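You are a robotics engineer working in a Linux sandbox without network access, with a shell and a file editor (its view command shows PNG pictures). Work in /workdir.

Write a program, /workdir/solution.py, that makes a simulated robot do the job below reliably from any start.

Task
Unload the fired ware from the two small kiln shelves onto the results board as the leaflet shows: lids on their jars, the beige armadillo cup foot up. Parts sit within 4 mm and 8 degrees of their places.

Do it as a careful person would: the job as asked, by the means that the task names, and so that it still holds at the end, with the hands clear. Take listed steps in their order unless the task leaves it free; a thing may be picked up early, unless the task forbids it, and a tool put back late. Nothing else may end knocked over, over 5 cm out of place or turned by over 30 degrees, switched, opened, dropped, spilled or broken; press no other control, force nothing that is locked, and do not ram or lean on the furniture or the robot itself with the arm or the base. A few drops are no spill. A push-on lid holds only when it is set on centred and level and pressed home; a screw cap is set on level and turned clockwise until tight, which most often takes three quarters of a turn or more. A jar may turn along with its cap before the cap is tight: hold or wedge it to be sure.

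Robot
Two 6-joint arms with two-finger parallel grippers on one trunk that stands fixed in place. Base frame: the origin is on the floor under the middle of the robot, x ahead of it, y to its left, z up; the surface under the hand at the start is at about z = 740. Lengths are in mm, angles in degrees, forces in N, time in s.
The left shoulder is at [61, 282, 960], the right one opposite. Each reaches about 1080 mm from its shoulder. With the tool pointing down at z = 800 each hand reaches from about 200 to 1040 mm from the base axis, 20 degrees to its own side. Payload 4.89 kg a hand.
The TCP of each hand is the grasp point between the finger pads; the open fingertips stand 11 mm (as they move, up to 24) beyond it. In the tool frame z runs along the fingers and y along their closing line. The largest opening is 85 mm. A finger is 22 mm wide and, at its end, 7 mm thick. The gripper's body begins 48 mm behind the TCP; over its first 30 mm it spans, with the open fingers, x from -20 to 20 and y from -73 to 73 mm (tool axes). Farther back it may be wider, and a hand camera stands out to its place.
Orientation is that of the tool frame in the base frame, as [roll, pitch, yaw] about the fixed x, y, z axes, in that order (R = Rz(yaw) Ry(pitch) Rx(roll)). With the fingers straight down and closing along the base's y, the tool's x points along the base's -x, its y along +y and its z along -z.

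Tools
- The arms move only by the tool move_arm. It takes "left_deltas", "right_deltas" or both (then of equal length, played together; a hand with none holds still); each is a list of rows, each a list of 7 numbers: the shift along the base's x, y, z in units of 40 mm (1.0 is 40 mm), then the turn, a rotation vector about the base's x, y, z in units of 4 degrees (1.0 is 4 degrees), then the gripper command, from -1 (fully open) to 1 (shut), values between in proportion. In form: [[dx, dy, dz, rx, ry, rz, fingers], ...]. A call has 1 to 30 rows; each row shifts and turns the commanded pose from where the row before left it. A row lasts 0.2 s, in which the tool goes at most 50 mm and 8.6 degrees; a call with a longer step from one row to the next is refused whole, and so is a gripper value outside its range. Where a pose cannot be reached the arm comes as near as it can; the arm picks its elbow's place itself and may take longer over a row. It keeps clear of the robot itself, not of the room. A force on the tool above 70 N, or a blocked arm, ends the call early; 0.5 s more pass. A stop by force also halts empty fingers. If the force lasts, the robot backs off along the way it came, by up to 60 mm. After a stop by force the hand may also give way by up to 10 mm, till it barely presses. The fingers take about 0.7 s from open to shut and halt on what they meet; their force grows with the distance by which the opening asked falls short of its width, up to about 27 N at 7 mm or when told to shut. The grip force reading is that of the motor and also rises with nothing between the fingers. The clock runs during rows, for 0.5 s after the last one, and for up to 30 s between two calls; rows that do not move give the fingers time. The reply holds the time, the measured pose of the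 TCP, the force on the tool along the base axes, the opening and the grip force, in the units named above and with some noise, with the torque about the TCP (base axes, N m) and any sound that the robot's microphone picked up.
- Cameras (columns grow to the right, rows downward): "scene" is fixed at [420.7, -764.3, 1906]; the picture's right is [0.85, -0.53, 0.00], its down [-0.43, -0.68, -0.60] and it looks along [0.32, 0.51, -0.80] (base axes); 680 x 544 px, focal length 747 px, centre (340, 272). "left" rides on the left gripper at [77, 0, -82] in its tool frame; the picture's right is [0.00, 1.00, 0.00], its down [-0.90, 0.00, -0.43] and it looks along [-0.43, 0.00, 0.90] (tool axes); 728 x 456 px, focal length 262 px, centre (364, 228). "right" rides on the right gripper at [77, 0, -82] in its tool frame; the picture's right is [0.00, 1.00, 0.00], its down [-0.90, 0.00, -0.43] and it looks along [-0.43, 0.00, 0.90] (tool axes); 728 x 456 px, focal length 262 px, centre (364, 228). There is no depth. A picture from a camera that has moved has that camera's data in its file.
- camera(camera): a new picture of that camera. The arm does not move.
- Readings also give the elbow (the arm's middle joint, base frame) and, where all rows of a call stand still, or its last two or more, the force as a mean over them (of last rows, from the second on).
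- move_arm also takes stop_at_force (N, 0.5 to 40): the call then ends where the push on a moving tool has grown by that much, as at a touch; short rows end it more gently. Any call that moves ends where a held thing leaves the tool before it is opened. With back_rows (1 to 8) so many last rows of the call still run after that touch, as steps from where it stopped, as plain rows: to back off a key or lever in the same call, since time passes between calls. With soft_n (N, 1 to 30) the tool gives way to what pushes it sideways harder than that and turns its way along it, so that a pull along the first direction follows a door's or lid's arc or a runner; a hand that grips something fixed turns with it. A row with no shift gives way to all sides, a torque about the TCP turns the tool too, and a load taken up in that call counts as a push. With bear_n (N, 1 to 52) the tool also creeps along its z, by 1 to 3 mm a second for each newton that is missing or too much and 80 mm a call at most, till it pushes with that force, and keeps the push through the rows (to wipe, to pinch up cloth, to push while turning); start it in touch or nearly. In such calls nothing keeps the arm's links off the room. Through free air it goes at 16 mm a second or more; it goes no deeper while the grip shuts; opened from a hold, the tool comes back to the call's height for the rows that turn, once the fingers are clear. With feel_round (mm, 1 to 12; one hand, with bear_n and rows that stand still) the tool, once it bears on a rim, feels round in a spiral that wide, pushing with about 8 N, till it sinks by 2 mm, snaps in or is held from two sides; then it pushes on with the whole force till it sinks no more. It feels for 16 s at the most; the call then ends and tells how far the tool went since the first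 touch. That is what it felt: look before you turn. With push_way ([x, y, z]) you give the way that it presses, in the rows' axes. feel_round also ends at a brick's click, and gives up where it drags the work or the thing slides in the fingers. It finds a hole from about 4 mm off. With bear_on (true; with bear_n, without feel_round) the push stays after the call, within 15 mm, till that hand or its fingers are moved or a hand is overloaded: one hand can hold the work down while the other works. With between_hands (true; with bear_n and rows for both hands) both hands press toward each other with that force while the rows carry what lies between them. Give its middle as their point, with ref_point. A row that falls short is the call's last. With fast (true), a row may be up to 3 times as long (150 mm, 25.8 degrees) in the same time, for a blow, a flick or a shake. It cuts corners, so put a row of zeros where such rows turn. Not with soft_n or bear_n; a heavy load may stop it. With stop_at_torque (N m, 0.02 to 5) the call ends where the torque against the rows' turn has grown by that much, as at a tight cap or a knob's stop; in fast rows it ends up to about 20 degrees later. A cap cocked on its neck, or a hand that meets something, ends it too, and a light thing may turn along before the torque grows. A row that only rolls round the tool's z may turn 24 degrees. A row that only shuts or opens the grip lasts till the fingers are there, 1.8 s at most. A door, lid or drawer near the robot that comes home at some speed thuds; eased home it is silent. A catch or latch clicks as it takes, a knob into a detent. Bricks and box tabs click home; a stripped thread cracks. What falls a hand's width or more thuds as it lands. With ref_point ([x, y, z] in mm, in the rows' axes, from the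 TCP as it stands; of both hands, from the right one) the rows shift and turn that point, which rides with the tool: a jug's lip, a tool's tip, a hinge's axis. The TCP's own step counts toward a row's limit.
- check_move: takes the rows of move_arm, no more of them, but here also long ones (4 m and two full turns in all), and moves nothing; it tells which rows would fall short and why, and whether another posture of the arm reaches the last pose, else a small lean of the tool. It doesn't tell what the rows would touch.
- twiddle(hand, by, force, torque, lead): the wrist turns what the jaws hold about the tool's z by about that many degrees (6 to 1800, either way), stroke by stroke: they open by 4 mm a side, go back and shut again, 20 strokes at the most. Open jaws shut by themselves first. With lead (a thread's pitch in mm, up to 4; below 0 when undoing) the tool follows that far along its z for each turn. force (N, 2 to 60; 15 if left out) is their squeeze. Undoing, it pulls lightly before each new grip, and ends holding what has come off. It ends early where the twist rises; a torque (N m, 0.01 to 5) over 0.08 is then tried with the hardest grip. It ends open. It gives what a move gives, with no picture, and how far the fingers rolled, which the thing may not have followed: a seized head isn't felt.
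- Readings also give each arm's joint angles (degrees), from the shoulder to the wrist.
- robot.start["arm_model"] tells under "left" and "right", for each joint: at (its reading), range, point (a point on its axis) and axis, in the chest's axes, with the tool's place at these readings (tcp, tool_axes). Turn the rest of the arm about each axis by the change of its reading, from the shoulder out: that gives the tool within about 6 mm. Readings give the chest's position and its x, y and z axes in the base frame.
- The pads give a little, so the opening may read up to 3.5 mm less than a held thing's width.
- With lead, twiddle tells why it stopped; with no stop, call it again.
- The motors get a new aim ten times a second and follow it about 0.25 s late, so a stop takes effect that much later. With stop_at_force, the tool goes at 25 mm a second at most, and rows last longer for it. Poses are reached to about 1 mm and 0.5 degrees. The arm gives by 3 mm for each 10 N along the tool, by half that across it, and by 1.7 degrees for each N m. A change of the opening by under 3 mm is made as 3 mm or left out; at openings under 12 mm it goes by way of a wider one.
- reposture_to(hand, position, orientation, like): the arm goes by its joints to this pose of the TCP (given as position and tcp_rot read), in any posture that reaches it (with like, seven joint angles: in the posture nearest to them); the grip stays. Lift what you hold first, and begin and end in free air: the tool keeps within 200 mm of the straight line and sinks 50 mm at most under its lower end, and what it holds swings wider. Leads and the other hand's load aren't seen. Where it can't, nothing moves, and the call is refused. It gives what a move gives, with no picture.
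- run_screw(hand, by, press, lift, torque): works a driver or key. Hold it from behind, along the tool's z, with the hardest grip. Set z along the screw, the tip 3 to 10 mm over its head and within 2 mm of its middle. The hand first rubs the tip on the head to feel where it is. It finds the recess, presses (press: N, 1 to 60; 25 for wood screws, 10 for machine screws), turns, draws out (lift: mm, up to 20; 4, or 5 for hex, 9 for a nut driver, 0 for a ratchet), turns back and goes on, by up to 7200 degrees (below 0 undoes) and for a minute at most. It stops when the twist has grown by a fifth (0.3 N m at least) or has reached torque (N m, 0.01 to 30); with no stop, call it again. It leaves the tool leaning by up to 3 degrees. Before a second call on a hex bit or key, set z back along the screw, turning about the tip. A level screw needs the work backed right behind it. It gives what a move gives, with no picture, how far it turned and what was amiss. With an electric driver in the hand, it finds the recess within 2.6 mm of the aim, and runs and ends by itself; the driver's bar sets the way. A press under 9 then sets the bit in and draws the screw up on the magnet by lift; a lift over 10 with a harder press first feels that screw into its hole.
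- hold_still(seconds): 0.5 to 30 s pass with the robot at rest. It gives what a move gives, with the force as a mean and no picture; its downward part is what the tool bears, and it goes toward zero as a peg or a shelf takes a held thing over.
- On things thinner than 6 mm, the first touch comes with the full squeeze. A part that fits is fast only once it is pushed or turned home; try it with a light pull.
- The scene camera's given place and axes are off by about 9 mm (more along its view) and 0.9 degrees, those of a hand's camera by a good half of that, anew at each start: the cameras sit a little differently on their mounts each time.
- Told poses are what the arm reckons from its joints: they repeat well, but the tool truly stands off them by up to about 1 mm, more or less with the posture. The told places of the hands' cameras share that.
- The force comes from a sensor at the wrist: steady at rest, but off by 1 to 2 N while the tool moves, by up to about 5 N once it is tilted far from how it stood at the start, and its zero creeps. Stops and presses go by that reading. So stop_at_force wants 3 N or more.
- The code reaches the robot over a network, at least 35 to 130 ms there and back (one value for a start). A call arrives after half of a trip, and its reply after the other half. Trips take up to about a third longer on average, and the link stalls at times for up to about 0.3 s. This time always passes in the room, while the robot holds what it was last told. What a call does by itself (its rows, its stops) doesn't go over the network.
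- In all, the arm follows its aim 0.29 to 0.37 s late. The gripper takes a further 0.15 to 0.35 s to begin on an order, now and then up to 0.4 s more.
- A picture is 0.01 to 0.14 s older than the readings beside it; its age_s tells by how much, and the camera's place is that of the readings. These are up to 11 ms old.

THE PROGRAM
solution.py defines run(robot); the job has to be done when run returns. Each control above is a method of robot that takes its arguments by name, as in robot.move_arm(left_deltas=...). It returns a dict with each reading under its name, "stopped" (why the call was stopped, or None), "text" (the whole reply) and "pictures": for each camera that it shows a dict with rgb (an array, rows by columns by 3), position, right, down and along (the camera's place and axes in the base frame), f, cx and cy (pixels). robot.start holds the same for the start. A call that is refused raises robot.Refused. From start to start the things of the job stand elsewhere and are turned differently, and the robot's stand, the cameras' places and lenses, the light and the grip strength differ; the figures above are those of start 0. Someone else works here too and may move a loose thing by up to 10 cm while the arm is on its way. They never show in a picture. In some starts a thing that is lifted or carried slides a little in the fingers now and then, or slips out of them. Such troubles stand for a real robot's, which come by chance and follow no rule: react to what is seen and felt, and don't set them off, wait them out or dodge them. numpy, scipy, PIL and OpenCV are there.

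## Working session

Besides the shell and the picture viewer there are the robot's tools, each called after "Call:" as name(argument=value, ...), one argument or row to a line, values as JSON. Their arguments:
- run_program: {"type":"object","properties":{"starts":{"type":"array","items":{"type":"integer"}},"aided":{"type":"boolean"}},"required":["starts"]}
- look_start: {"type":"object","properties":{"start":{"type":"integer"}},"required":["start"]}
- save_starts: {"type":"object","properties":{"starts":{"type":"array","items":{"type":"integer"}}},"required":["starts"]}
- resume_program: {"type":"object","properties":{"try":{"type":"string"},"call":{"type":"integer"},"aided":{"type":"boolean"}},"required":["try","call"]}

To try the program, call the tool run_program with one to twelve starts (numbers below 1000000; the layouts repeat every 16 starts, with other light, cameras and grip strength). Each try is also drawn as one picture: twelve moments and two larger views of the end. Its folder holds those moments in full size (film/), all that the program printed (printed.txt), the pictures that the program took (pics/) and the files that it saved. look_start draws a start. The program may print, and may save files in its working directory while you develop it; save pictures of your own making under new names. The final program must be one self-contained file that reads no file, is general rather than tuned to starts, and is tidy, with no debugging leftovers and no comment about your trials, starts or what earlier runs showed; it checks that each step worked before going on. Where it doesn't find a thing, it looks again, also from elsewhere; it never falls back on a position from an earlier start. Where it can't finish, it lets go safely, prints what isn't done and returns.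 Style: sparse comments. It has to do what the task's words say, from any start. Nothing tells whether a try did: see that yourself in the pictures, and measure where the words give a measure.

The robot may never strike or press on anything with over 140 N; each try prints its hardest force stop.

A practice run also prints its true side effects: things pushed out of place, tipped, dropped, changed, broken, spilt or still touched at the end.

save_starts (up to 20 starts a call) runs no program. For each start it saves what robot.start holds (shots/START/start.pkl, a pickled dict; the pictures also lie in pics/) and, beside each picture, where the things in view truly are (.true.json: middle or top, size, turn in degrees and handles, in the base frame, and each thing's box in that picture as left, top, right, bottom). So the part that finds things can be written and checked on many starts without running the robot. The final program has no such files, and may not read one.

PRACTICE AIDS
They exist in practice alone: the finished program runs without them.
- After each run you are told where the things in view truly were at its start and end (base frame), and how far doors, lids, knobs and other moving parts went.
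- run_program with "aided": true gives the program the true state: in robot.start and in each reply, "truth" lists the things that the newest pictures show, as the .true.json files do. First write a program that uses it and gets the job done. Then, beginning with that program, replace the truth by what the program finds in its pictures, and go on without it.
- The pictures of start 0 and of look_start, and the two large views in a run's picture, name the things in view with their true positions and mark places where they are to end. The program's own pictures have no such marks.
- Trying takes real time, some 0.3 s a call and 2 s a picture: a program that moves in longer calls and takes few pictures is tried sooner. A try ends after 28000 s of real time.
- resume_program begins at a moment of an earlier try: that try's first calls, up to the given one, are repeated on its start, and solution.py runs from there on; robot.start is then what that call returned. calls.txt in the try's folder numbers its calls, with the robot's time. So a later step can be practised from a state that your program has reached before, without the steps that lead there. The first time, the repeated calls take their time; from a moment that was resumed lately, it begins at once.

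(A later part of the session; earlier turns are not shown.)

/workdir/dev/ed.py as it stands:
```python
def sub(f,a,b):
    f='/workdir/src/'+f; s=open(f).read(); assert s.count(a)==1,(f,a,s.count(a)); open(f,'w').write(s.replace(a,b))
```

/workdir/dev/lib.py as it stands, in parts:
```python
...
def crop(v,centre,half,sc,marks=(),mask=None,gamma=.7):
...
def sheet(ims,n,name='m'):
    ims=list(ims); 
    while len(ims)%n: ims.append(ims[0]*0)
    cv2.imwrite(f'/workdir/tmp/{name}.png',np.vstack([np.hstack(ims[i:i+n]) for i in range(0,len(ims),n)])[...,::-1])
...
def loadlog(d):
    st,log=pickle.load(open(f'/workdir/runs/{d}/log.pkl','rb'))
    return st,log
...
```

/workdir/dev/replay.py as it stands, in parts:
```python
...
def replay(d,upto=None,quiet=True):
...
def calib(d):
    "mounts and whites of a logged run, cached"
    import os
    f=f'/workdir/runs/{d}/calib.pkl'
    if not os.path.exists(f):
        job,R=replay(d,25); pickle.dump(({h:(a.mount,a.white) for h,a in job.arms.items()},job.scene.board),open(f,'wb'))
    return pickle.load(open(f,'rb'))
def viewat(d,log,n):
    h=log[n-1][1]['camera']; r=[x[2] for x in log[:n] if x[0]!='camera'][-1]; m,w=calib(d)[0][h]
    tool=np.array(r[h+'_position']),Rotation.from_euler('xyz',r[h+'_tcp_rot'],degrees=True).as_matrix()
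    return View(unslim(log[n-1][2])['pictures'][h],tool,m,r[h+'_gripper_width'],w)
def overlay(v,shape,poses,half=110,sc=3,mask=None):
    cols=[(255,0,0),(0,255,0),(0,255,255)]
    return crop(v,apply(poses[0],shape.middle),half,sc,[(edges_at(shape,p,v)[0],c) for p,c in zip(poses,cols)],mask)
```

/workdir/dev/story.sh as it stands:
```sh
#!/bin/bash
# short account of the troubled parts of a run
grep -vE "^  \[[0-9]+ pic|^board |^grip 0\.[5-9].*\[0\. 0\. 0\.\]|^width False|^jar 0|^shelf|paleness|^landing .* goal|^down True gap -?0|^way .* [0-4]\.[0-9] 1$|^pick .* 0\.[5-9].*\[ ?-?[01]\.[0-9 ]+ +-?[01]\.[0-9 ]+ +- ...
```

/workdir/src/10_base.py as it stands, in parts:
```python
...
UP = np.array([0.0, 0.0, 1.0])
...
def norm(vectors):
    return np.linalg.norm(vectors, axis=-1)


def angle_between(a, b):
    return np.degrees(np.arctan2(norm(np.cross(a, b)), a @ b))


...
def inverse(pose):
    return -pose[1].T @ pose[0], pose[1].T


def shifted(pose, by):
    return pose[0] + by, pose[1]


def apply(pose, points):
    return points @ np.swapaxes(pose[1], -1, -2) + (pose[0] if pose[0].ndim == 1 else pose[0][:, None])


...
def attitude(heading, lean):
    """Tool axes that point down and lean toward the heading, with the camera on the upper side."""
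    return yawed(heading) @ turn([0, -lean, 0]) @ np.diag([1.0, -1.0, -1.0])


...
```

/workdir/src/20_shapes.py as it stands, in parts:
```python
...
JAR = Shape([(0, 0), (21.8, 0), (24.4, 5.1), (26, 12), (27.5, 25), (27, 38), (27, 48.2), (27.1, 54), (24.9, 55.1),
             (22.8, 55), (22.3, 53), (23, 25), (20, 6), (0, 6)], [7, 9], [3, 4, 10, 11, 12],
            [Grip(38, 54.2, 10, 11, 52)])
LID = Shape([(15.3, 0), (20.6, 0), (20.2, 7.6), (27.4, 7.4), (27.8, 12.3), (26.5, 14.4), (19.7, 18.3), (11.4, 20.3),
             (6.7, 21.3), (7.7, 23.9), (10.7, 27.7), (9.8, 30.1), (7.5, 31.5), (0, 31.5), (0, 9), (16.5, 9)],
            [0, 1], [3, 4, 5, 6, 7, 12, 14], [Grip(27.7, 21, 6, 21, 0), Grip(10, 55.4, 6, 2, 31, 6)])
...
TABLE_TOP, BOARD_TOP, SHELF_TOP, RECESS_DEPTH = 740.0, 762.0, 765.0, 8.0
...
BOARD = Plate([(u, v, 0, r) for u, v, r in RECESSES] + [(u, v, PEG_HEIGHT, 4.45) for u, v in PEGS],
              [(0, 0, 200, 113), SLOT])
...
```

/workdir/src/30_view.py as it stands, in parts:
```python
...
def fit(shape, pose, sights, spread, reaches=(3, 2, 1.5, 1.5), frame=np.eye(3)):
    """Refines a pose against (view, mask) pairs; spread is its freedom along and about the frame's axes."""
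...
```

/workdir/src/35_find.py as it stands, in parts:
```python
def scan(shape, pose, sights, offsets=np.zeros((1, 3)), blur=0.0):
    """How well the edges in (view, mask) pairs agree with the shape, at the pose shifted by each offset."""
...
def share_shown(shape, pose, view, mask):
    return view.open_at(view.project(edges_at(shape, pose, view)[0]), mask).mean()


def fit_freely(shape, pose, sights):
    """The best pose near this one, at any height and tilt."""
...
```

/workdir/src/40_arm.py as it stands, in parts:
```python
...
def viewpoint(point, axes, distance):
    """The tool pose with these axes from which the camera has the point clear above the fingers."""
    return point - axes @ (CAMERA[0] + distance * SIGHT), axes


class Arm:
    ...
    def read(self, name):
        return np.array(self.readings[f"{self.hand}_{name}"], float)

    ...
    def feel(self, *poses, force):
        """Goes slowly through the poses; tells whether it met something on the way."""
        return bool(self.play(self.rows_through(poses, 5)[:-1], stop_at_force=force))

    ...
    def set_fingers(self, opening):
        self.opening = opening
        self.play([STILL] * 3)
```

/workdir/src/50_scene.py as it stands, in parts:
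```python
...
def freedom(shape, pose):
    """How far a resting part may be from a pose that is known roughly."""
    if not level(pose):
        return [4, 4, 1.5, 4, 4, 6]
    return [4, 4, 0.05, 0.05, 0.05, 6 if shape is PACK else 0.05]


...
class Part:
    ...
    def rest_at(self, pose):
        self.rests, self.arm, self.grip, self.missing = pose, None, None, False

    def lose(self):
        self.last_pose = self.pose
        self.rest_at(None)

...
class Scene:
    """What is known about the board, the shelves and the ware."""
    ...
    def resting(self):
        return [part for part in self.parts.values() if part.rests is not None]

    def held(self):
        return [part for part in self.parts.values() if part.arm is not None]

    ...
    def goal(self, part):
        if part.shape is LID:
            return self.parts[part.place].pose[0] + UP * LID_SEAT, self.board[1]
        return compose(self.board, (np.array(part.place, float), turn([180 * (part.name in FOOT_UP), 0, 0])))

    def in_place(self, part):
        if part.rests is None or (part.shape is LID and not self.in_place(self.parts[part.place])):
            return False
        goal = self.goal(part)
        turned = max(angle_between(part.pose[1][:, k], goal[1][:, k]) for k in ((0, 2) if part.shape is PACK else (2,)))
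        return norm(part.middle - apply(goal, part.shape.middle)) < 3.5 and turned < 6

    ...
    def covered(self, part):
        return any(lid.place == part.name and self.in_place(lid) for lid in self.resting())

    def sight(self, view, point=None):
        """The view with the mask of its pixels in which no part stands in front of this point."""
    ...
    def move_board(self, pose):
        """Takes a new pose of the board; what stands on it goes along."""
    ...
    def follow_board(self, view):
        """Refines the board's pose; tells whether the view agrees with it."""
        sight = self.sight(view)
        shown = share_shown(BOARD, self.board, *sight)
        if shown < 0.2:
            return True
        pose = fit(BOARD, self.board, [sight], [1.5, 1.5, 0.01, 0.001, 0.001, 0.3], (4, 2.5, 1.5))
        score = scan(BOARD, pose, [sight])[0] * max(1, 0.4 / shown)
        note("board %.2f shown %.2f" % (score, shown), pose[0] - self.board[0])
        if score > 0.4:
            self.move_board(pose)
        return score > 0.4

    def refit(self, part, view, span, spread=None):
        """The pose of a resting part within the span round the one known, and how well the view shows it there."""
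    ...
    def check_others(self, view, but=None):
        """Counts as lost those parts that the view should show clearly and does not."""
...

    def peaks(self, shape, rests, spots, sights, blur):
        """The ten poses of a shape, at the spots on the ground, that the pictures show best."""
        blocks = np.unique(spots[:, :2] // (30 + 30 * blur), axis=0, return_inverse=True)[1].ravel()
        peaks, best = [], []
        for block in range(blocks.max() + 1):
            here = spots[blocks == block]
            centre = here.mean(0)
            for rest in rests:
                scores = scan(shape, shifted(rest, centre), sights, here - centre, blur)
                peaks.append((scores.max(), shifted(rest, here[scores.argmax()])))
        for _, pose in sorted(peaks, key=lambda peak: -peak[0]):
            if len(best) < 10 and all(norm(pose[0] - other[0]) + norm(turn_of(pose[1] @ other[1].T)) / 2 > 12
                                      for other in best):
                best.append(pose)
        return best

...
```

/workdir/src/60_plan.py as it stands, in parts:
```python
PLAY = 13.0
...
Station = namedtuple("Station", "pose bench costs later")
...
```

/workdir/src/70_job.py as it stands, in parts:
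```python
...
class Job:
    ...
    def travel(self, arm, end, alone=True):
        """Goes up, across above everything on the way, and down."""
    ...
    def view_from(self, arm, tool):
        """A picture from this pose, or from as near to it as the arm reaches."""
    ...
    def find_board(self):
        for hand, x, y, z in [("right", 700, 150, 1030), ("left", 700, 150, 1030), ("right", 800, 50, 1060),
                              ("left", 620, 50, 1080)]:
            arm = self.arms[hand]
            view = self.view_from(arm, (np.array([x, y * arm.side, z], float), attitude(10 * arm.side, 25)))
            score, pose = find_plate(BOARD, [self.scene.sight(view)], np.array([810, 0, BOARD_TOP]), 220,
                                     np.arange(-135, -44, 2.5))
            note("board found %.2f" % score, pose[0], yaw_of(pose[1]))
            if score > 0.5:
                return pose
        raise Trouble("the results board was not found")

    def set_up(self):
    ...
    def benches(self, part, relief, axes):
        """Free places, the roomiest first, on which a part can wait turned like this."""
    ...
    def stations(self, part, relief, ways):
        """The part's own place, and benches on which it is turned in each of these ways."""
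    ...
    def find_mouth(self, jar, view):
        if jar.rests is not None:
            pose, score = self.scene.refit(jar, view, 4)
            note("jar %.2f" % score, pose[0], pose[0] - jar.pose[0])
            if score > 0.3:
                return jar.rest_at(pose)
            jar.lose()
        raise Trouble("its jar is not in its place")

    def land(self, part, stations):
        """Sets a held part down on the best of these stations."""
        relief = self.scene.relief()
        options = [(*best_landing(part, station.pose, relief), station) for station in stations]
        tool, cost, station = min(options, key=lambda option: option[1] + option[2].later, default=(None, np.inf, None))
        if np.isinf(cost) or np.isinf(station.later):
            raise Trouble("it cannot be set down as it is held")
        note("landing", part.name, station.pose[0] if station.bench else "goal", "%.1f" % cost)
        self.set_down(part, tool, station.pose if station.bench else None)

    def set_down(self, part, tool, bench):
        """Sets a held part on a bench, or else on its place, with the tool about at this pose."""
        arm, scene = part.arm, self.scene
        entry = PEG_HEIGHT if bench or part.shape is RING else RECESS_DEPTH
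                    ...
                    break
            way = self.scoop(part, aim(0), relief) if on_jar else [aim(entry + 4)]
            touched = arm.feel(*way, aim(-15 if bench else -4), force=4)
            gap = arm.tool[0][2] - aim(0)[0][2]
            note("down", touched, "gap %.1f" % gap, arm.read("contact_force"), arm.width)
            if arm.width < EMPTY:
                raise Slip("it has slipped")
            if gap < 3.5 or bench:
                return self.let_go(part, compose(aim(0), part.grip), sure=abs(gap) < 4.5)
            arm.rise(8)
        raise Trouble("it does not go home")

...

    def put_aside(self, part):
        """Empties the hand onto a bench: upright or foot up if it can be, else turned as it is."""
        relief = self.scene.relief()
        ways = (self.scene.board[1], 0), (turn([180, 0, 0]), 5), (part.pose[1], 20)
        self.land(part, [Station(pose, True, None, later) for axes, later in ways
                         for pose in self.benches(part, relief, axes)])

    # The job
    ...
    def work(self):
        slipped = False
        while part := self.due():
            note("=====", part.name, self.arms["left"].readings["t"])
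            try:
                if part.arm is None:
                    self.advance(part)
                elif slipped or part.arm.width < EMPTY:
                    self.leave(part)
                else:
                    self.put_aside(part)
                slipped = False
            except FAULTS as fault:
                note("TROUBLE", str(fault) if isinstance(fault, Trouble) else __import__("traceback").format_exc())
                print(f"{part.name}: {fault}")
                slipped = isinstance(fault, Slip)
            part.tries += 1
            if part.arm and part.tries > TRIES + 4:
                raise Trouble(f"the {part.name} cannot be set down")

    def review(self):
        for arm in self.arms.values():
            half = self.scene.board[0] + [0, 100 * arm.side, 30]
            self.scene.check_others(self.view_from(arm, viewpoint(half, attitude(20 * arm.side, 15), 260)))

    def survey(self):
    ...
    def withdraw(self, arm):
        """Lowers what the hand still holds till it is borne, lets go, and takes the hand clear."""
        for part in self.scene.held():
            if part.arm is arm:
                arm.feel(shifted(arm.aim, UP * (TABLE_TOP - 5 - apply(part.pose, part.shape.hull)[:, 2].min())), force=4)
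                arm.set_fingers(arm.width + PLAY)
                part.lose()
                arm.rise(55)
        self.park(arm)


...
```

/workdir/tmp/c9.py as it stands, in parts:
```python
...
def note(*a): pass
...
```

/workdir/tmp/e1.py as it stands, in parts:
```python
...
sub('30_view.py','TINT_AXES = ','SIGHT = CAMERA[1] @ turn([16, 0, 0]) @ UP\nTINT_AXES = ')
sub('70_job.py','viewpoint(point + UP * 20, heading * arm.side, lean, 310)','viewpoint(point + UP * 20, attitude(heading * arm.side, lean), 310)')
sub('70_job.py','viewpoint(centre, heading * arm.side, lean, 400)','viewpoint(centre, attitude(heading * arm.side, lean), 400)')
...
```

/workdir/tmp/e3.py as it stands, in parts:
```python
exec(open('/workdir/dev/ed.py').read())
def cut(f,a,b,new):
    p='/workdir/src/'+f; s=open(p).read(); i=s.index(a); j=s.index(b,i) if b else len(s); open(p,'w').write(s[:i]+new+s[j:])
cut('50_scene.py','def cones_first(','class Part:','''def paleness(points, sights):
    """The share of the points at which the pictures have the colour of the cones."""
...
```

View /workdir/tmp/m.png

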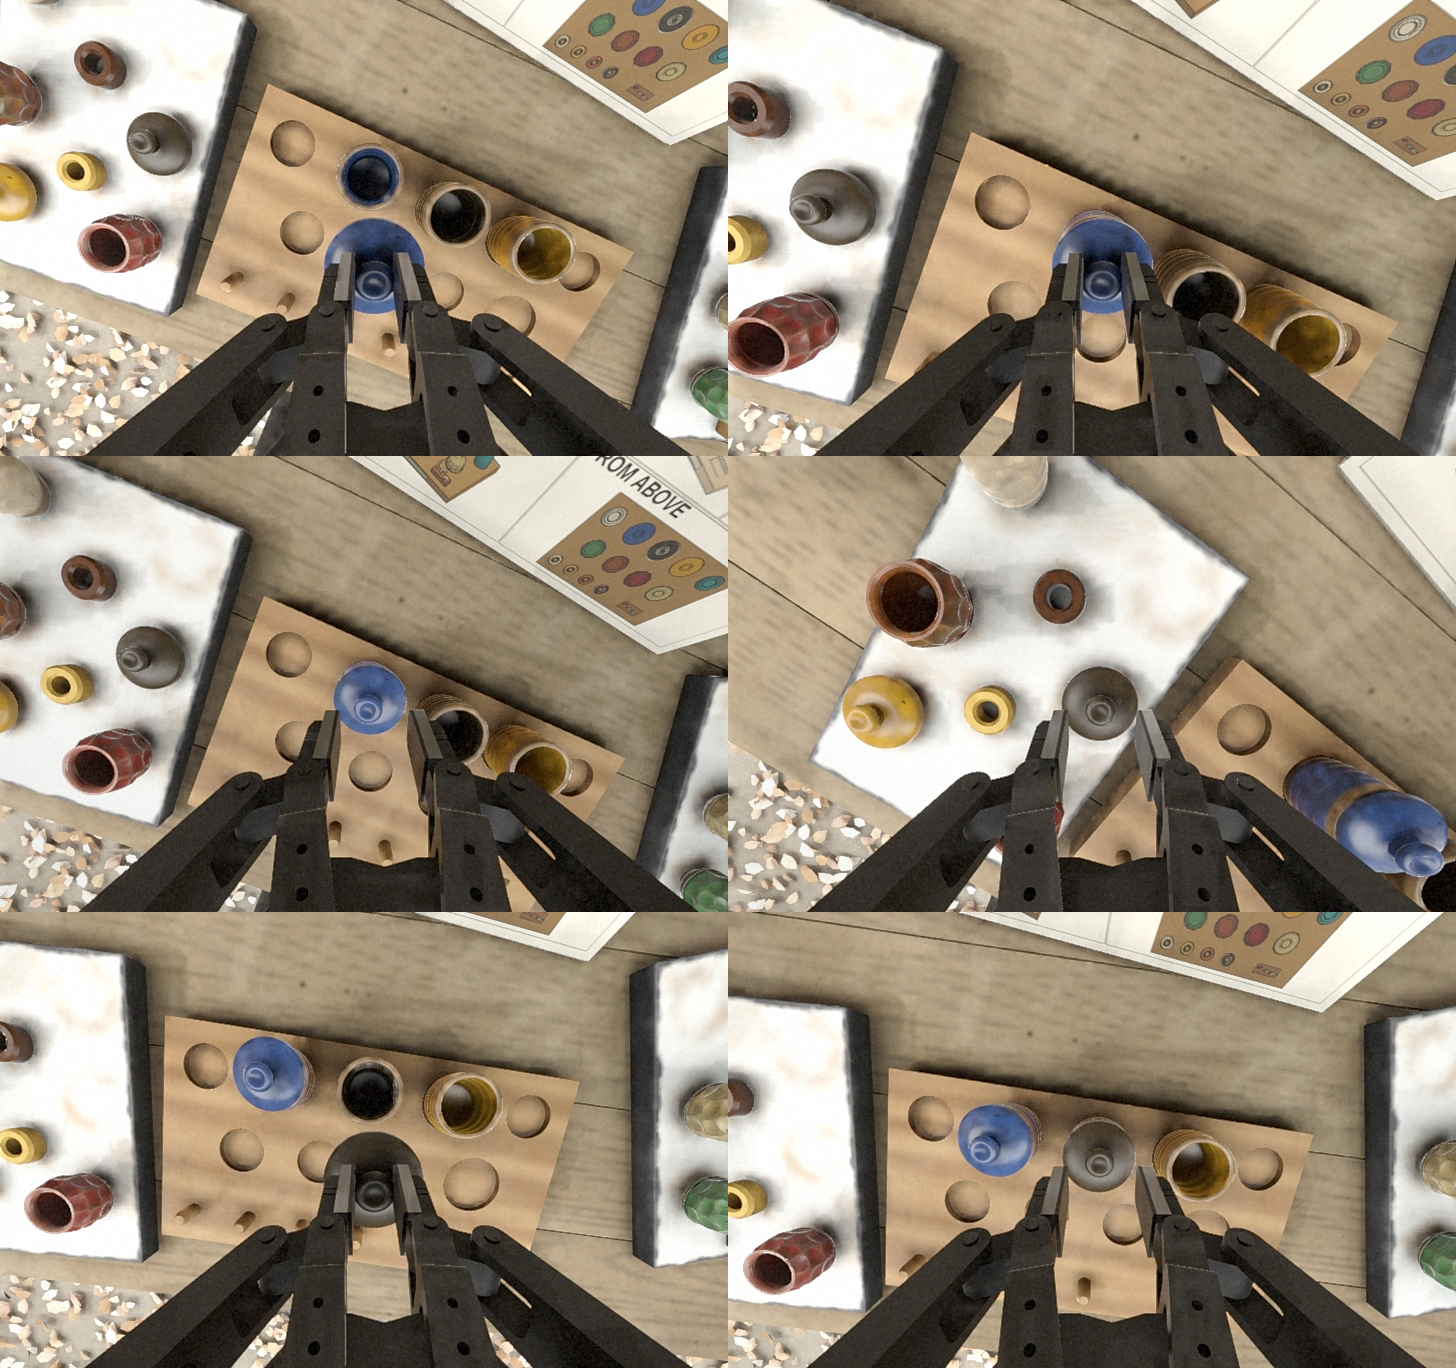

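```bash
cd /workdir && export OMP_NUM_THREADS=1 && cat > tmp/a.py <<'E'
exec(open('/workdir/dev/lib.py').read())
d='016_start14'
st,log=loadlog(d)
for name,pos,ns in (('blue',[868.9,80.9,801.5],(198,200,206,214)),('black',[867.8,1.6,801.5],(214,))):
  vs=[viewat(d,log,n) for n in ns]
  for sel in [[v] for v in vs]+[vs]:
    s=[(v,v.free) for v in sel]
    p0=np.array(pos),np.eye(3)
    p=fit_freely(LID,p0,s); p=fit(LID,p,s,[4,4,4,8,8,8])
    print(name,len(sel),scan(LID,p0,s).round(2),scan(LID,p,s).round(2),apply(p,LID.middle)-apply(p0,LID.middle),angle_between(p[1][:,2],UP).round(1))
  if name=='blue': sheet([overlay(v,LID,[p0,p],60,5) for v in vs],2)
E
python3 tmp/a.py
```

```text
Traceback (most recent call last):
  File "/workdir/tmp/a.py", line 5, in <module>
    vs=[viewat(d,log,n) for n in ns]
        ^^^^^^
NameError: name 'viewat' is not defined
```

View /workdir/tmp/m.png

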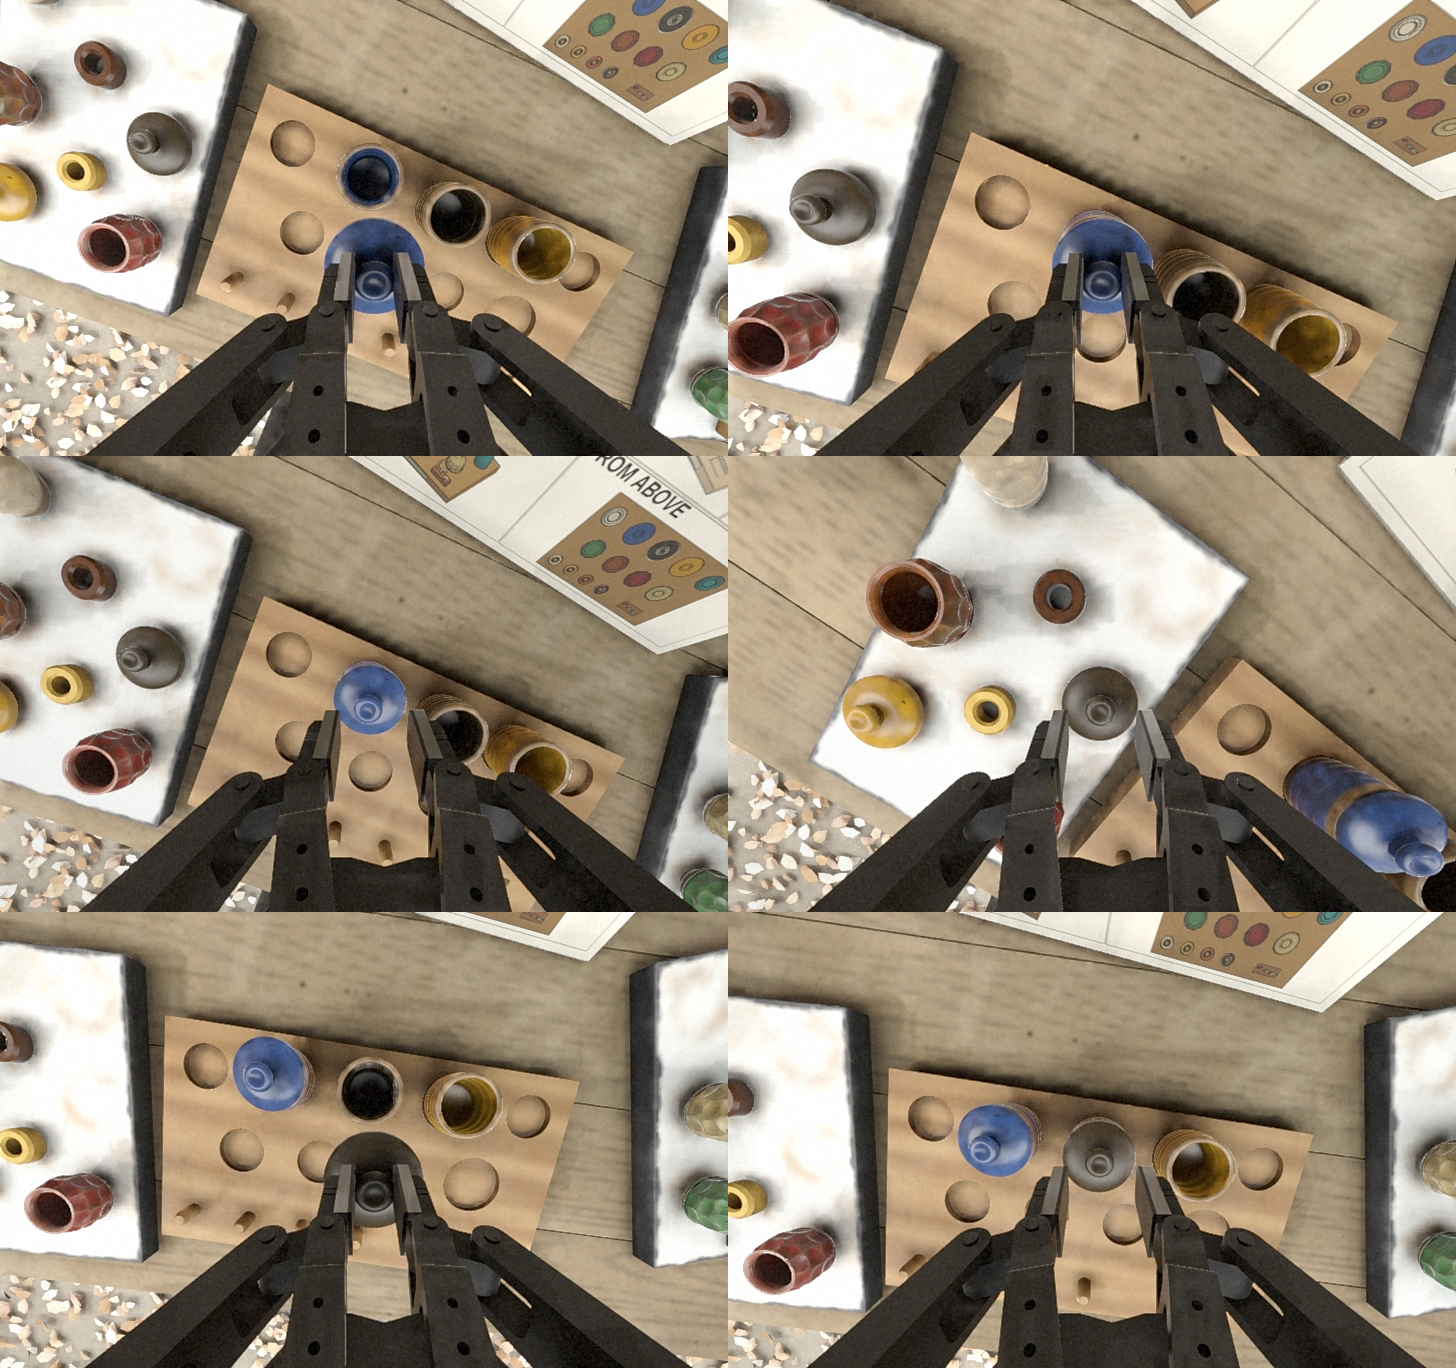

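```bash
cd /workdir && export OMP_NUM_THREADS=1 && sed -i '1s/lib.py/replay.py/' tmp/a.py && python3 tmp/a.py
```

```text
blue 1 [0.7] [0.79] [-0.57 -0.43  5.09] 12.3
blue 1 [0.12] [0.66] [-0.17  7.34  9.16] 8.3
blue 1 [0.7] [0.82] [-0.    0.46  2.01] 9.1
blue 1 [0.75] [0.83] [-0.27  0.38  1.61] 6.6
blue 4 [0.58] [0.76] [ 0.01 -0.2   4.16] 9.7
black 1 [0.77] [0.79] [-0.91  0.15 -1.71] 0.2
black 1 [0.77] [0.79] [-0.91  0.15 -1.71] 0.2
```

```bash
cd /workdir && export OMP_NUM_THREADS=1 && cp -r src tmp/src_v4 && cat dev/ed.py dev/combs_make.py && cat > tmp/a.py <<'E'
exec(open('/workdir/dev/replay.py').read())
# free fit of all parts in the last views of finished runs
import glob
out=[]
for d in sys.argv[1:]:
    st,log=loadlog(d)
    ns=[i+1 for i,x in enumerate(log) if x[0]=='camera'][-3:]
    vs=[viewat(d,log,n) for n in ns]
    sc=Scene(); sc.board=calib(d)[1]
    for p in sc.parts.values(): p.rest_at(sc.goal(p))
    line=[]
    for p in sc.parts.values():
        if sc.covered(p): continue
        s=[sc.sight(v,p.middle) for v in vs]
        p0=fit(p.shape,p.pose,s,freedom(p.shape,p.pose))
        q=fit_freely(p.shape,p0,s)
        a,b=scan(p.shape,p0,s)[0],scan(p.shape,q,s)[0]
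        t=angle_between(q[1][:,2],p0[1][:,2]); dz=(apply(q,p.shape.middle)-p.middle)
        if b-a>0.06 or a<0.5: line.append('%s %.2f>%.2f t%.0f d%s'%(p.name,a,b,t,dz.round(1)))
    print(d,line,flush=True)
E
time python3 tmp/a.py 016_start14 016_start0 016_start1 016_start9 016_start11 016_start15 014_start9 014_start10 014_start14 014_start15 014_start16 014_start17 014_start20 014_start23
```

```text
def sub(f,a,b):
    f='/workdir/src/'+f; s=open(f).read(); assert s.count(a)==1,(f,a,s.count(a)); open(f,'w').write(s.replace(a,b))
import sys,pickle
d=sys.argv[1]
src=open(f'/workdir/runs/{d}/solution.py').read().split('_run = run')[0]
exec(src)
def unslim(r):
    r=dict(r)
    if r.get('pictures'): r['pictures']={c:{**p,'rgb':cv2.imdecode(p['rgb'],1)} for c,p in r['pictures'].items()}
    return r
class End(Exception): pass
class Replay:
    class Refused(Exception): pass
    def __init__(s):
        st,s.log=pickle.load(open(f'/workdir/runs/{d}/log.pkl','rb')); s.start=unslim(st); s.n=0
    def __getattr__(s,name):
        def call(**kw):
            if s.n>=min(len(s.log),int(sys.argv[2])): raise End
            nm,k,r=s.log[s.n]; s.n+=1
            assert nm==name,(s.n,nm,name)
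            return unslim(r)
        return call
R=Replay(); job=Job(R); out=[]
_hunt=Scene.hunt
def hunt(self,spots,views,fallen=False):
    if fallen:
        ns=[k for k in range(R.n) if R.log[k][0]=='camera'][-len(views):]; h=R.log[ns[0]][1]['camera']
        rec=dict(run=d,n=R.n,hand=h,mount=job.arms[h].mount,white=job.arms[h].white,spots=spots,
            views=[(R.log[k][2]['pictures'][h],v.tool,v.width) for k,v in zip(ns,views)],truth=[R.log[k][2].get('truth') for k in ns],
            board=self.board,leaflet=self.leaflet,shelves=dict(self.shelves),rests={n:p.rests for n,p in self.parts.items()},last={n:p.last_pose for n,p in self.parts.items()})
    _hunt(self,spots,views,fallen)
    if fallen:
        rec['found']={n:p.rests for n,p in self.parts.items() if rec['rests'][n] is None}; out.append(rec)
Scene.hunt=hunt
try: job.do()
except End: pass
finally: pickle.dump(out,open(f'/workdir/tmp/combs/{d}.pkl','wb')); print(d,R.n,len(out))
016_start14 ['blue lid 0.55>0.75 t9 d[-0.5 -0.6  4.5]']
016_start0 ['teal vase 0.73>0.82 t1 d[ 1.2 -0.7  1.1]']
016_start1 []
016_start9 []
016_start11 ['black lid 0.42>0.64 t3 d[ 1.6 -2.2  0.7]', 'amber lid 0.46>0.68 t0 d[-2.6  1.7  0.5]', 'teal vase 0.71>0.82 t0 d[ 0.  -0.   1.9]']
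016_start15 ['teal vase 0.68>0.82 t1 d[ 0.5 -1.3  1.6]']
014_start9 ['white vase 0.71>0.80 t1 d[0.9 1.  2.2]', 'teal vase 0.66>0.78 t2 d[ 0.3 -0.8  0.6]']
014_start10 ['teal vase 0.71>0.78 t0 d[ 0.5 -0.5  1.3]']
014_start14 ['teal vase 0.73>0.81 t1 d[ 0.8 -0.2  1.2]']
014_start15 ['teal vase 0.73>0.81 t0 d[ 0.  -0.8  1.7]']
014_start16 ['teal vase 0.72>0.83 t2 d[-0.6 -0.6  1.1]']
014_start17 ['white vase 0.76>0.85 t0 d[0.1 0.4 2.5]', 'teal vase 0.74>0.82 t1 d[-0.8 -1.4  1. ]']
014_start20 []
014_start23 ['beige cup 0.57>0.66 t1 d[-1.1 -0.1 -2.7]']
real	0m49.350s
user	0m48.908s
sys	0m0.948s
```

```bash
cd /workdir && cat > tmp/e.py <<'E'
exec(open('/workdir/dev/ed.py').read())
sub('50_scene.py','''        """Refines the board's pose; tells whether the view agrees with it."""
        sight = self.sight(view)
        shown = share_shown(BOARD, self.board, *sight)
        if shown < 0.2:
            return True
''','''        """Refines the board's pose from a view above it; tells whether it may still be there."""
        sight = self.sight(view)
        shown = share_shown(BOARD, self.board, *sight)
        if shown < 0.2 or (abs(apply(inverse(self.board), view.eye)[:2]) > BOARD.half + 120).any():
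            return True
''')
sub('50_scene.py','''        if score > 0.4:
            self.move_board(pose)
        return score > 0.4
''','''        if score > 0.5:
            self.move_board(pose)
        return score > 0.25
''')
sub('50_scene.py','''    def peaks(self, shape''','''    def check_seating(self, views):
        """Counts as lost those parts that the views, taken together, show askew or raised."""
        for part in self.resting():
            if self.in_place(part) and not self.covered(part):
                sights = [self.sight(view, part.middle) for view in views]
                pose = fit_freely(part.shape, part.pose, sights)
                gain = scan(part.shape, pose, sights)[0] - scan(part.shape, part.pose, sights)[0]
                tilt, shift = angle_between(pose[1][:, 2], part.pose[1][:, 2]), apply(pose, part.shape.middle) - part.middle
                note("seating", part.name, "gain %.2f tilt %.1f" % (gain, tilt), shift) if gain > 0.1 or tilt > 5 else None
                if gain > 0.08 and (tilt > 6 or norm(shift) > 4):
                    part.lose()

    def peaks(self, shape''')
sub('70_job.py','''        for arm in self.arms.values():
            half = self.scene.board[0] + [0, 100 * arm.side, 30]
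            self.scene.check_others(self.view_from(arm, viewpoint(half, attitude(20 * arm.side, 15), 260)))
''','''        views = []
        for arm in self.arms.values():
            half = self.scene.board[0] + [0, 90 * arm.side, 30]
            for heading, lean in ((20, 10), (-10, 45)):
                views.append(self.view_from(arm, viewpoint(half, attitude(heading * arm.side, lean), 260)))
                self.scene.check_others(views[-1])
        self.scene.check_seating(views)
''')
sub('70_job.py','''        if jar.rests is not None:
            pose, score = self.scene.refit(jar, view, 4)
''','''        if jar.rests is not None:
            if share_shown(JAR, jar.pose, *self.scene.sight(view, jar.middle)) < 0.3:
                return None
            pose, score = self.scene.refit(jar, view, 4)
''')
sub('70_job.py','''sure=abs(gap) < 4.5)''','''sure=abs(gap) < (2.2 if on_jar else 4.5))''')
sub('70_job.py','''        """Lowers what the hand still holds till it is borne, lets go, and takes the hand clear."""
        for part in self.scene.held():
            if part.arm is arm:
                arm.feel(shifted(arm.aim, UP * (TABLE_TOP - 5 - apply(part.pose, part.shape.hull)[:, 2].min())), force=4)
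                arm.set_fingers(arm.width + PLAY)
''','''        """Lowers what the hand still holds onto a bench, lets go, and takes the hand clear."""
        for part in self.scene.held():
            if part.arm is arm:
                tool = self.best_station(part, self.lay_bys(part))[0]
                self.travel(arm, shifted(tool, 45 * UP))
                arm.feel(shifted(tool, -15 * UP), force=4)
                arm.set_fingers(arm.width + PLAY)
''')
sub('70_job.py','''    def land(self, part, stations):
        """Sets a held part down on the best of these stations."""
        relief = self.scene.relief()
''','''    def best_station(self, part, stations):
        """The station on which a held part is best set down, after the tool's pose there."""
        relief = self.scene.relief()
''')
sub('70_job.py','''"%.1f" % cost)
        self.set_down(''','''"%.1f" % cost)
        return tool, station

    def land(self, part, stations):
        tool, station = self.best_station(part, stations)
        self.set_down(''')
sub('70_job.py','''    def put_aside(self, part):
        """Empties the hand onto a bench: upright or foot up if it can be, else turned as it is."""
''','''    def lay_bys(self, part):
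        """Benches to empty the hand on: upright or foot up if it can be, else with the part turned as it is."""
''')
sub('70_job.py','''        self.land(part, [Station(pose, True, None, later) for axes, later in ways
                         for pose in self.benches(part, relief, axes)])
''','''        return [Station(pose, True, None, later) for axes, later in ways for pose in self.benches(part, relief, axes)]
''')
sub('70_job.py','''                    self.put_aside(part)
''','''                    self.land(part, self.lay_bys(part))
''')
E
python3 tmp/e.py; for s in 2 3 5 6 10; do echo "=========== $s"; dev/story.sh 016_start$s | sed -n '/DROPPED cone/,$p' | grep -v "^=====" | head -24; done
```

```text
=========== 2
DROPPED cone pack [ 722.2 -245.6  875. ]
TROUBLE it has slipped
after slip 0.0 [ 722.1 -243.6  902.7]
SEARCH cone pack [ 722.3 -245.4  865.6]
leads [('0.45', [668.0, -319.0, 752.0]), ('0.45', [668.0, -319.0, 752.0]), ('0.31', [673.0, -317.0, 757.0]), ('0.26', [745.0,
inspect [ 668.  -318.6  751.6]
   hunt cone pack 0.52 [ 673.3 -316.7  764.6] [-0.6 -0.2  0.8]
way cone pack right 5.8 13
pick cone pack 0.20 [ 679.2 -315.8  757.4] [-0.  -0.8 -0. ]
TROUBLE it is not where it was
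SEARCH cone pack [ 679.2 -315.   757.4]
leads [('0.34', [677.0, -316.0, 759.0]), ('0.34', [677.0, -316.0, 759.0]), ('0.33', [766.0, -438.0, 766.0]), ('0.29', [673.0,
inspect [ 677.4 -315.9  758.6]
   hunt cone pack 0.55 [ 673.4 -316.5  764.3] [-0.6 -0.2  0.8]
way cone pack right 5.7 13
pick cone pack 0.22 [ 679.2 -317.   756.7] [ 0.  -2.1 -0.3]
TROUBLE it is not where it was
SEARCH cone pack [ 679.2 -315.   757. ]
leads [('0.42', [668.0, -320.0, 757.0]), ('0.42', [668.0, -320.0, 757.0]), ('0.36', [766.0, -437.0, 767.0]), ('0.29', [748.0,
inspect [ 667.7 -319.7  756.6]
   hunt cone pack 0.56 [ 673.2 -316.8  764.7] [-0.6 -0.2  0.8]
way cone pack right 5.8 13
pick cone pack 0.23 [ 679.1 -316.8  757.2] [ 0.  -1.6 -0.1]
TROUBLE it is not where it was
=========== 3
DROPPED cone pack [ 682.9 -141.9  874.8]
TROUBLE it has slipped
after slip 0.0 [ 683.3 -139.8  902.2]
SEARCH cone pack [ 682.8 -141.8  865.3]
leads [('0.44', [686.0, -125.0, 762.0]), ('0.34', [686.0, -125.0, 762.0]), ('0.25', [771.0, -273.0, 771.0]), ('0.25', [771.0,
inspect [ 685.5 -125.3  761.7]
inspect [ 771.4 -273.4  771.1]
leads [('0.36', [685.0, -125.0, 762.0]), ('0.28', [686.0, -124.0, 762.0]), ('0.20', [848.0, -201.0, 766.0]), ('0.20', [616.0,
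leads [('0.40', [686.0, -123.0, 761.0]), ('0.37', [662.0, -117.0, 762.0]), ('0.37', [662.0, -117.0, 762.0]), ('0.31', [716.0,
inspect [ 662.5 -117.1  761.6]
inspect [716.4 127.  790. ]
leads [('0.38', [776.0, -252.0, 772.0]), ('0.30', [619.0, -407.0, 767.0]), ('0.24', [939.0, -407.0, 777.0]), ('0.18', [619.0,
inspect [ 776.1 -252.   771.7]
inspect [ 618.8 -406.9  766.5]
leads [('0.43', [947.0, -408.0, 755.0]), ('0.43', [947.0, -408.0, 755.0]), ('0.25', [941.0, -294.0, 759.0]), ('0.25', [941.0,
inspect [ 946.7 -408.4  754.9]
inspect [ 940.8 -293.9  759.1]
leads [('0.48', [1039.0, -51.0, 754.0]), ('0.47', [1039.0, -49.0, 753.0]), ('0.34', [1041.0, -16.0, 751.0]), ('0.22', [913.0,
inspect [1038.7  -51.5  754.3]
   hunt cone pack 0.43 [1036.9  -27.2  757.1] [-0.8 -0.  -0.6]
inspect [1040.7  -16.2  750.8]
   hunt cone pack 0.42 [1053.6   -4.4  772.8] [-1.  -0.1 -0.2]
   hunt cone pack 0.42 [1053.6   -4.4  772.8] [-1.  -0.1 -0.2]
leads [('0.35', [749.0, -608.0, 744.0]), ('0.35', [749.0, -608.0, 744.0]), ('0.34', [749.0, -608.0, 744.0]), ('0.34', [749.0,
=========== 5
DROPPED cone pack [ 764.9 -243.   875.8]
TROUBLE it has slipped
after slip 0.0 [ 764.8 -241.6  903.2]
SEARCH cone pack [ 764.9 -243.   866.3]
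leads [('0.57', [737.0, -309.0, 769.0]), ('0.55', [737.0, -309.0, 771.0]), ('0.55', [737.0, -309.0, 771.0]), ('0.54', [737.0,
inspect [ 737.4 -309.3  768.8]
inspect [ 771.3 -227.6  760.8]
inspect [ 898.  -343.5  745.6]
leads [('0.49', [738.0, -311.0, 773.0]), ('0.33', [747.0, -228.0, 761.0]), ('0.33', [747.0, -228.0, 761.0]), ('0.31', [771.0,
inspect [ 746.5 -227.6  761.3]
leads [('0.37', [771.0, -227.0, 763.0]), ('0.27', [771.0, -227.0, 763.0]), ('0.26', [748.0, 34.0, 773.0]), ('0.26', [748.0, 3
inspect [747.7  34.1 772.6]
   hunt cone pack 0.42 [749.2  59.7 771.4] [ 1.  -0.  -0.1]
   hunt cone pack 0.42 [749.2  59.7 771.4] [ 1.  -0.  -0.1]
leads [('0.18', [950.0, -225.0, 779.0]), ('0.17', [950.0, -224.0, 781.0]), ('0.14', [950.0, -173.0, 777.0]), ('0.13', [952.0,
leads [('0.41', [1019.0, -44.0, 758.0]), ('0.40', [1018.0, -39.0, 761.0]), ('0.40', [1020.0, -40.0, 757.0]), ('0.27', [946.0,
inspect [1018.6  -44.4  757.9]
inspect [ 945.9 -225.2  786.1]
   hunt cone pack 0.53 [ 949.9 -229.3  799.5] [ 1.  -0.   0.1]
way cone pack None inf 13
TROUBLE there is no room to grasp it
weak cone pack 0.13 shown 0.68
SEARCH cone pack [ 940.4 -229.1  798.7]
leads [('0.30', [771.0, -227.0, 761.0]), ('0.25', [951.0, -73.0, 785.0]), ('0.25', [951.0, -73.0, 785.0]), ('0.25', [950.0, -
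=========== 6
DROPPED cone pack [ 731.3 -136.4  875.6]
TROUBLE it has slipped
after slip 0.0 [ 731.4 -132.9  902.1]
SEARCH cone pack [ 731.4 -135.5  865.3]
leads [('0.57', [672.0, -218.0, 776.0]), ('0.57', [672.0, -218.0, 776.0]), ('0.54', [672.0, -218.0, 776.0]), ('0.54', [672.0,
inspect [ 672.1 -217.9  776.1]
   hunt cone pack 0.60 [ 672.1 -217.4  777.5] [-1.  -0.1  0. ]
way cone pack None inf 86
TROUBLE there is no room to grasp it
way cone pack None inf 86
TROUBLE there is no room to grasp it
way cone pack None inf 86
TROUBLE there is no room to grasp it
=========== 10
DROPPED cone pack [ 746.6 -195.7  874.5]
TROUBLE it has slipped
after slip 0.0 [ 746.8 -193.8  901.2]
SEARCH cone pack [ 746.5 -195.7  865.1]
   hunt cone pack 0.48 [ 746.4 -203.4  771.5] [0. 0. 1.]
leads [('0.58', [746.0, -203.0, 773.0]), ('0.49', [746.0, -203.0, 773.0]), ('0.33', [710.0, -65.0, 750.0]), ('0.33', [710.0, 
inspect [ 746.2 -203.   772.9]
inspect [710.5 -65.4 749.5]
inspect [ 771.8 -333.5  764.3]
leads [('0.49', [721.0, -190.0, 781.0]), ('0.49', [721.0, -190.0, 781.0]), ('0.48', [744.0, -204.0, 776.0]), ('0.38', [747.0,
inspect [ 720.7 -189.6  781.1]
   hunt cone pack 0.41 [ 722.2 -199.   774.3] [-1.   0.1  0.1]
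   hunt cone pack 0.41 [ 722.2 -199.   774.3] [-1.   0.1  0.1]
leads [('0.42', [722.0, -199.0, 765.0]), ('0.42', [722.0, -199.0, 765.0]), ('0.41', [747.0, -204.0, 771.0]), ('0.37', [753.0,
inspect [ 752.7 -312.1  743. ]
weak black lid 0.36 shown 1.00
leads [('0.42', [1015.0, 55.0, 764.0]), ('0.40', [1014.0, 50.0, 764.0]), ('0.35', [933.0, -44.0, 791.0]), ('0.34', [935.0, -4
inspect [1015.4   54.5  764.1]
inspect [932.5 -43.5 790.9]
leads [('0.34', [958.0, -413.0, 745.0]), ('0.34', [958.0, -413.0, 745.0]), ('0.25', [986.0, -187.0, 740.0]), ('0.20', [933.0,
inspect [ 957.5 -413.5  744.6]
leads [('0.30', [625.0, -435.0, 770.0]), ('0.30', [750.0, -621.0, 741.0]), ('0.30', [750.0, -621.0, 741.0]), ('0.29', [750.0,
inspect [ 625.2 -434.6  770.1]
inspect [ 749.5 -621.1  740.8]
```

```bash
cd /workdir && export OMP_NUM_THREADS=1 && for s in 2 3 5 6 10; do echo "== $s"; sed -n '/DROPPED cone/,$p' runs/016_start$s/notes.txt | grep -E "pic|inspect" | head -9 | tr -d '\n'; echo; done
```

```text
== 2
  [537 pic right]  [539 pic right]  [541 pic right]inspect [ 668.  -318.6  751.6]  [543 pic right]  [545 pic right]  [547 pic right]  [549 pic right]  [551 pic right]
== 3
  [409 pic right]  [411 pic right]  [413 pic right]inspect [ 685.5 -125.3  761.7]  [415 pic right]  [417 pic right]  [420 pic right]  [422 pic right]inspect [ 771.4 -273.4  771.1]
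== 5
  [398 pic right]  [400 pic right]  [402 pic right]inspect [ 737.4 -309.3  768.8]  [404 pic right]  [406 pic right]  [409 pic right]  [411 pic right]inspect [ 771.3 -227.6  760.8]
== 6
  [423 pic right]  [425 pic right]  [427 pic right]inspect [ 672.1 -217.9  776.1]  [429 pic right]  [431 pic right]  [434 pic right]  [436 pic right]  [439 pic left]
== 10
  [351 pic right]  [353 pic right]  [355 pic right]inspect [ 746.2 -203.   772.9]  [357 pic right]  [359 pic right]  [361 pic right]  [363 pic right]inspect [710.5 -65.4 749.5]
```

```bash
cd /workdir && export OMP_NUM_THREADS=1 && cat > tmp/a.py <<'E'
exec(open('/workdir/dev/replay.py').read())
cases={2:([668,-318.6,751.6],(537,543,545,547,549)),3:([685.5,-125.3,761.7],(409,415,417,420,422)),5:([737.4,-309.3,768.8],(398,404,406,409,411)),6:([672.1,-217.9,776.1],(423,429,431,434,436)),10:([746.2,-203,772.9],(351,357,359,361,363))}
ims=[]
for s,(m,ns) in cases.items():
    d='016_start%d'%s; st,log=loadlog(d)
    for n in ns: ims.append(crop(viewat(d,log,n),m,60,2.5))
sheet(ims,5)
E
python3 tmp/a.py
```

```text
(no output)
```

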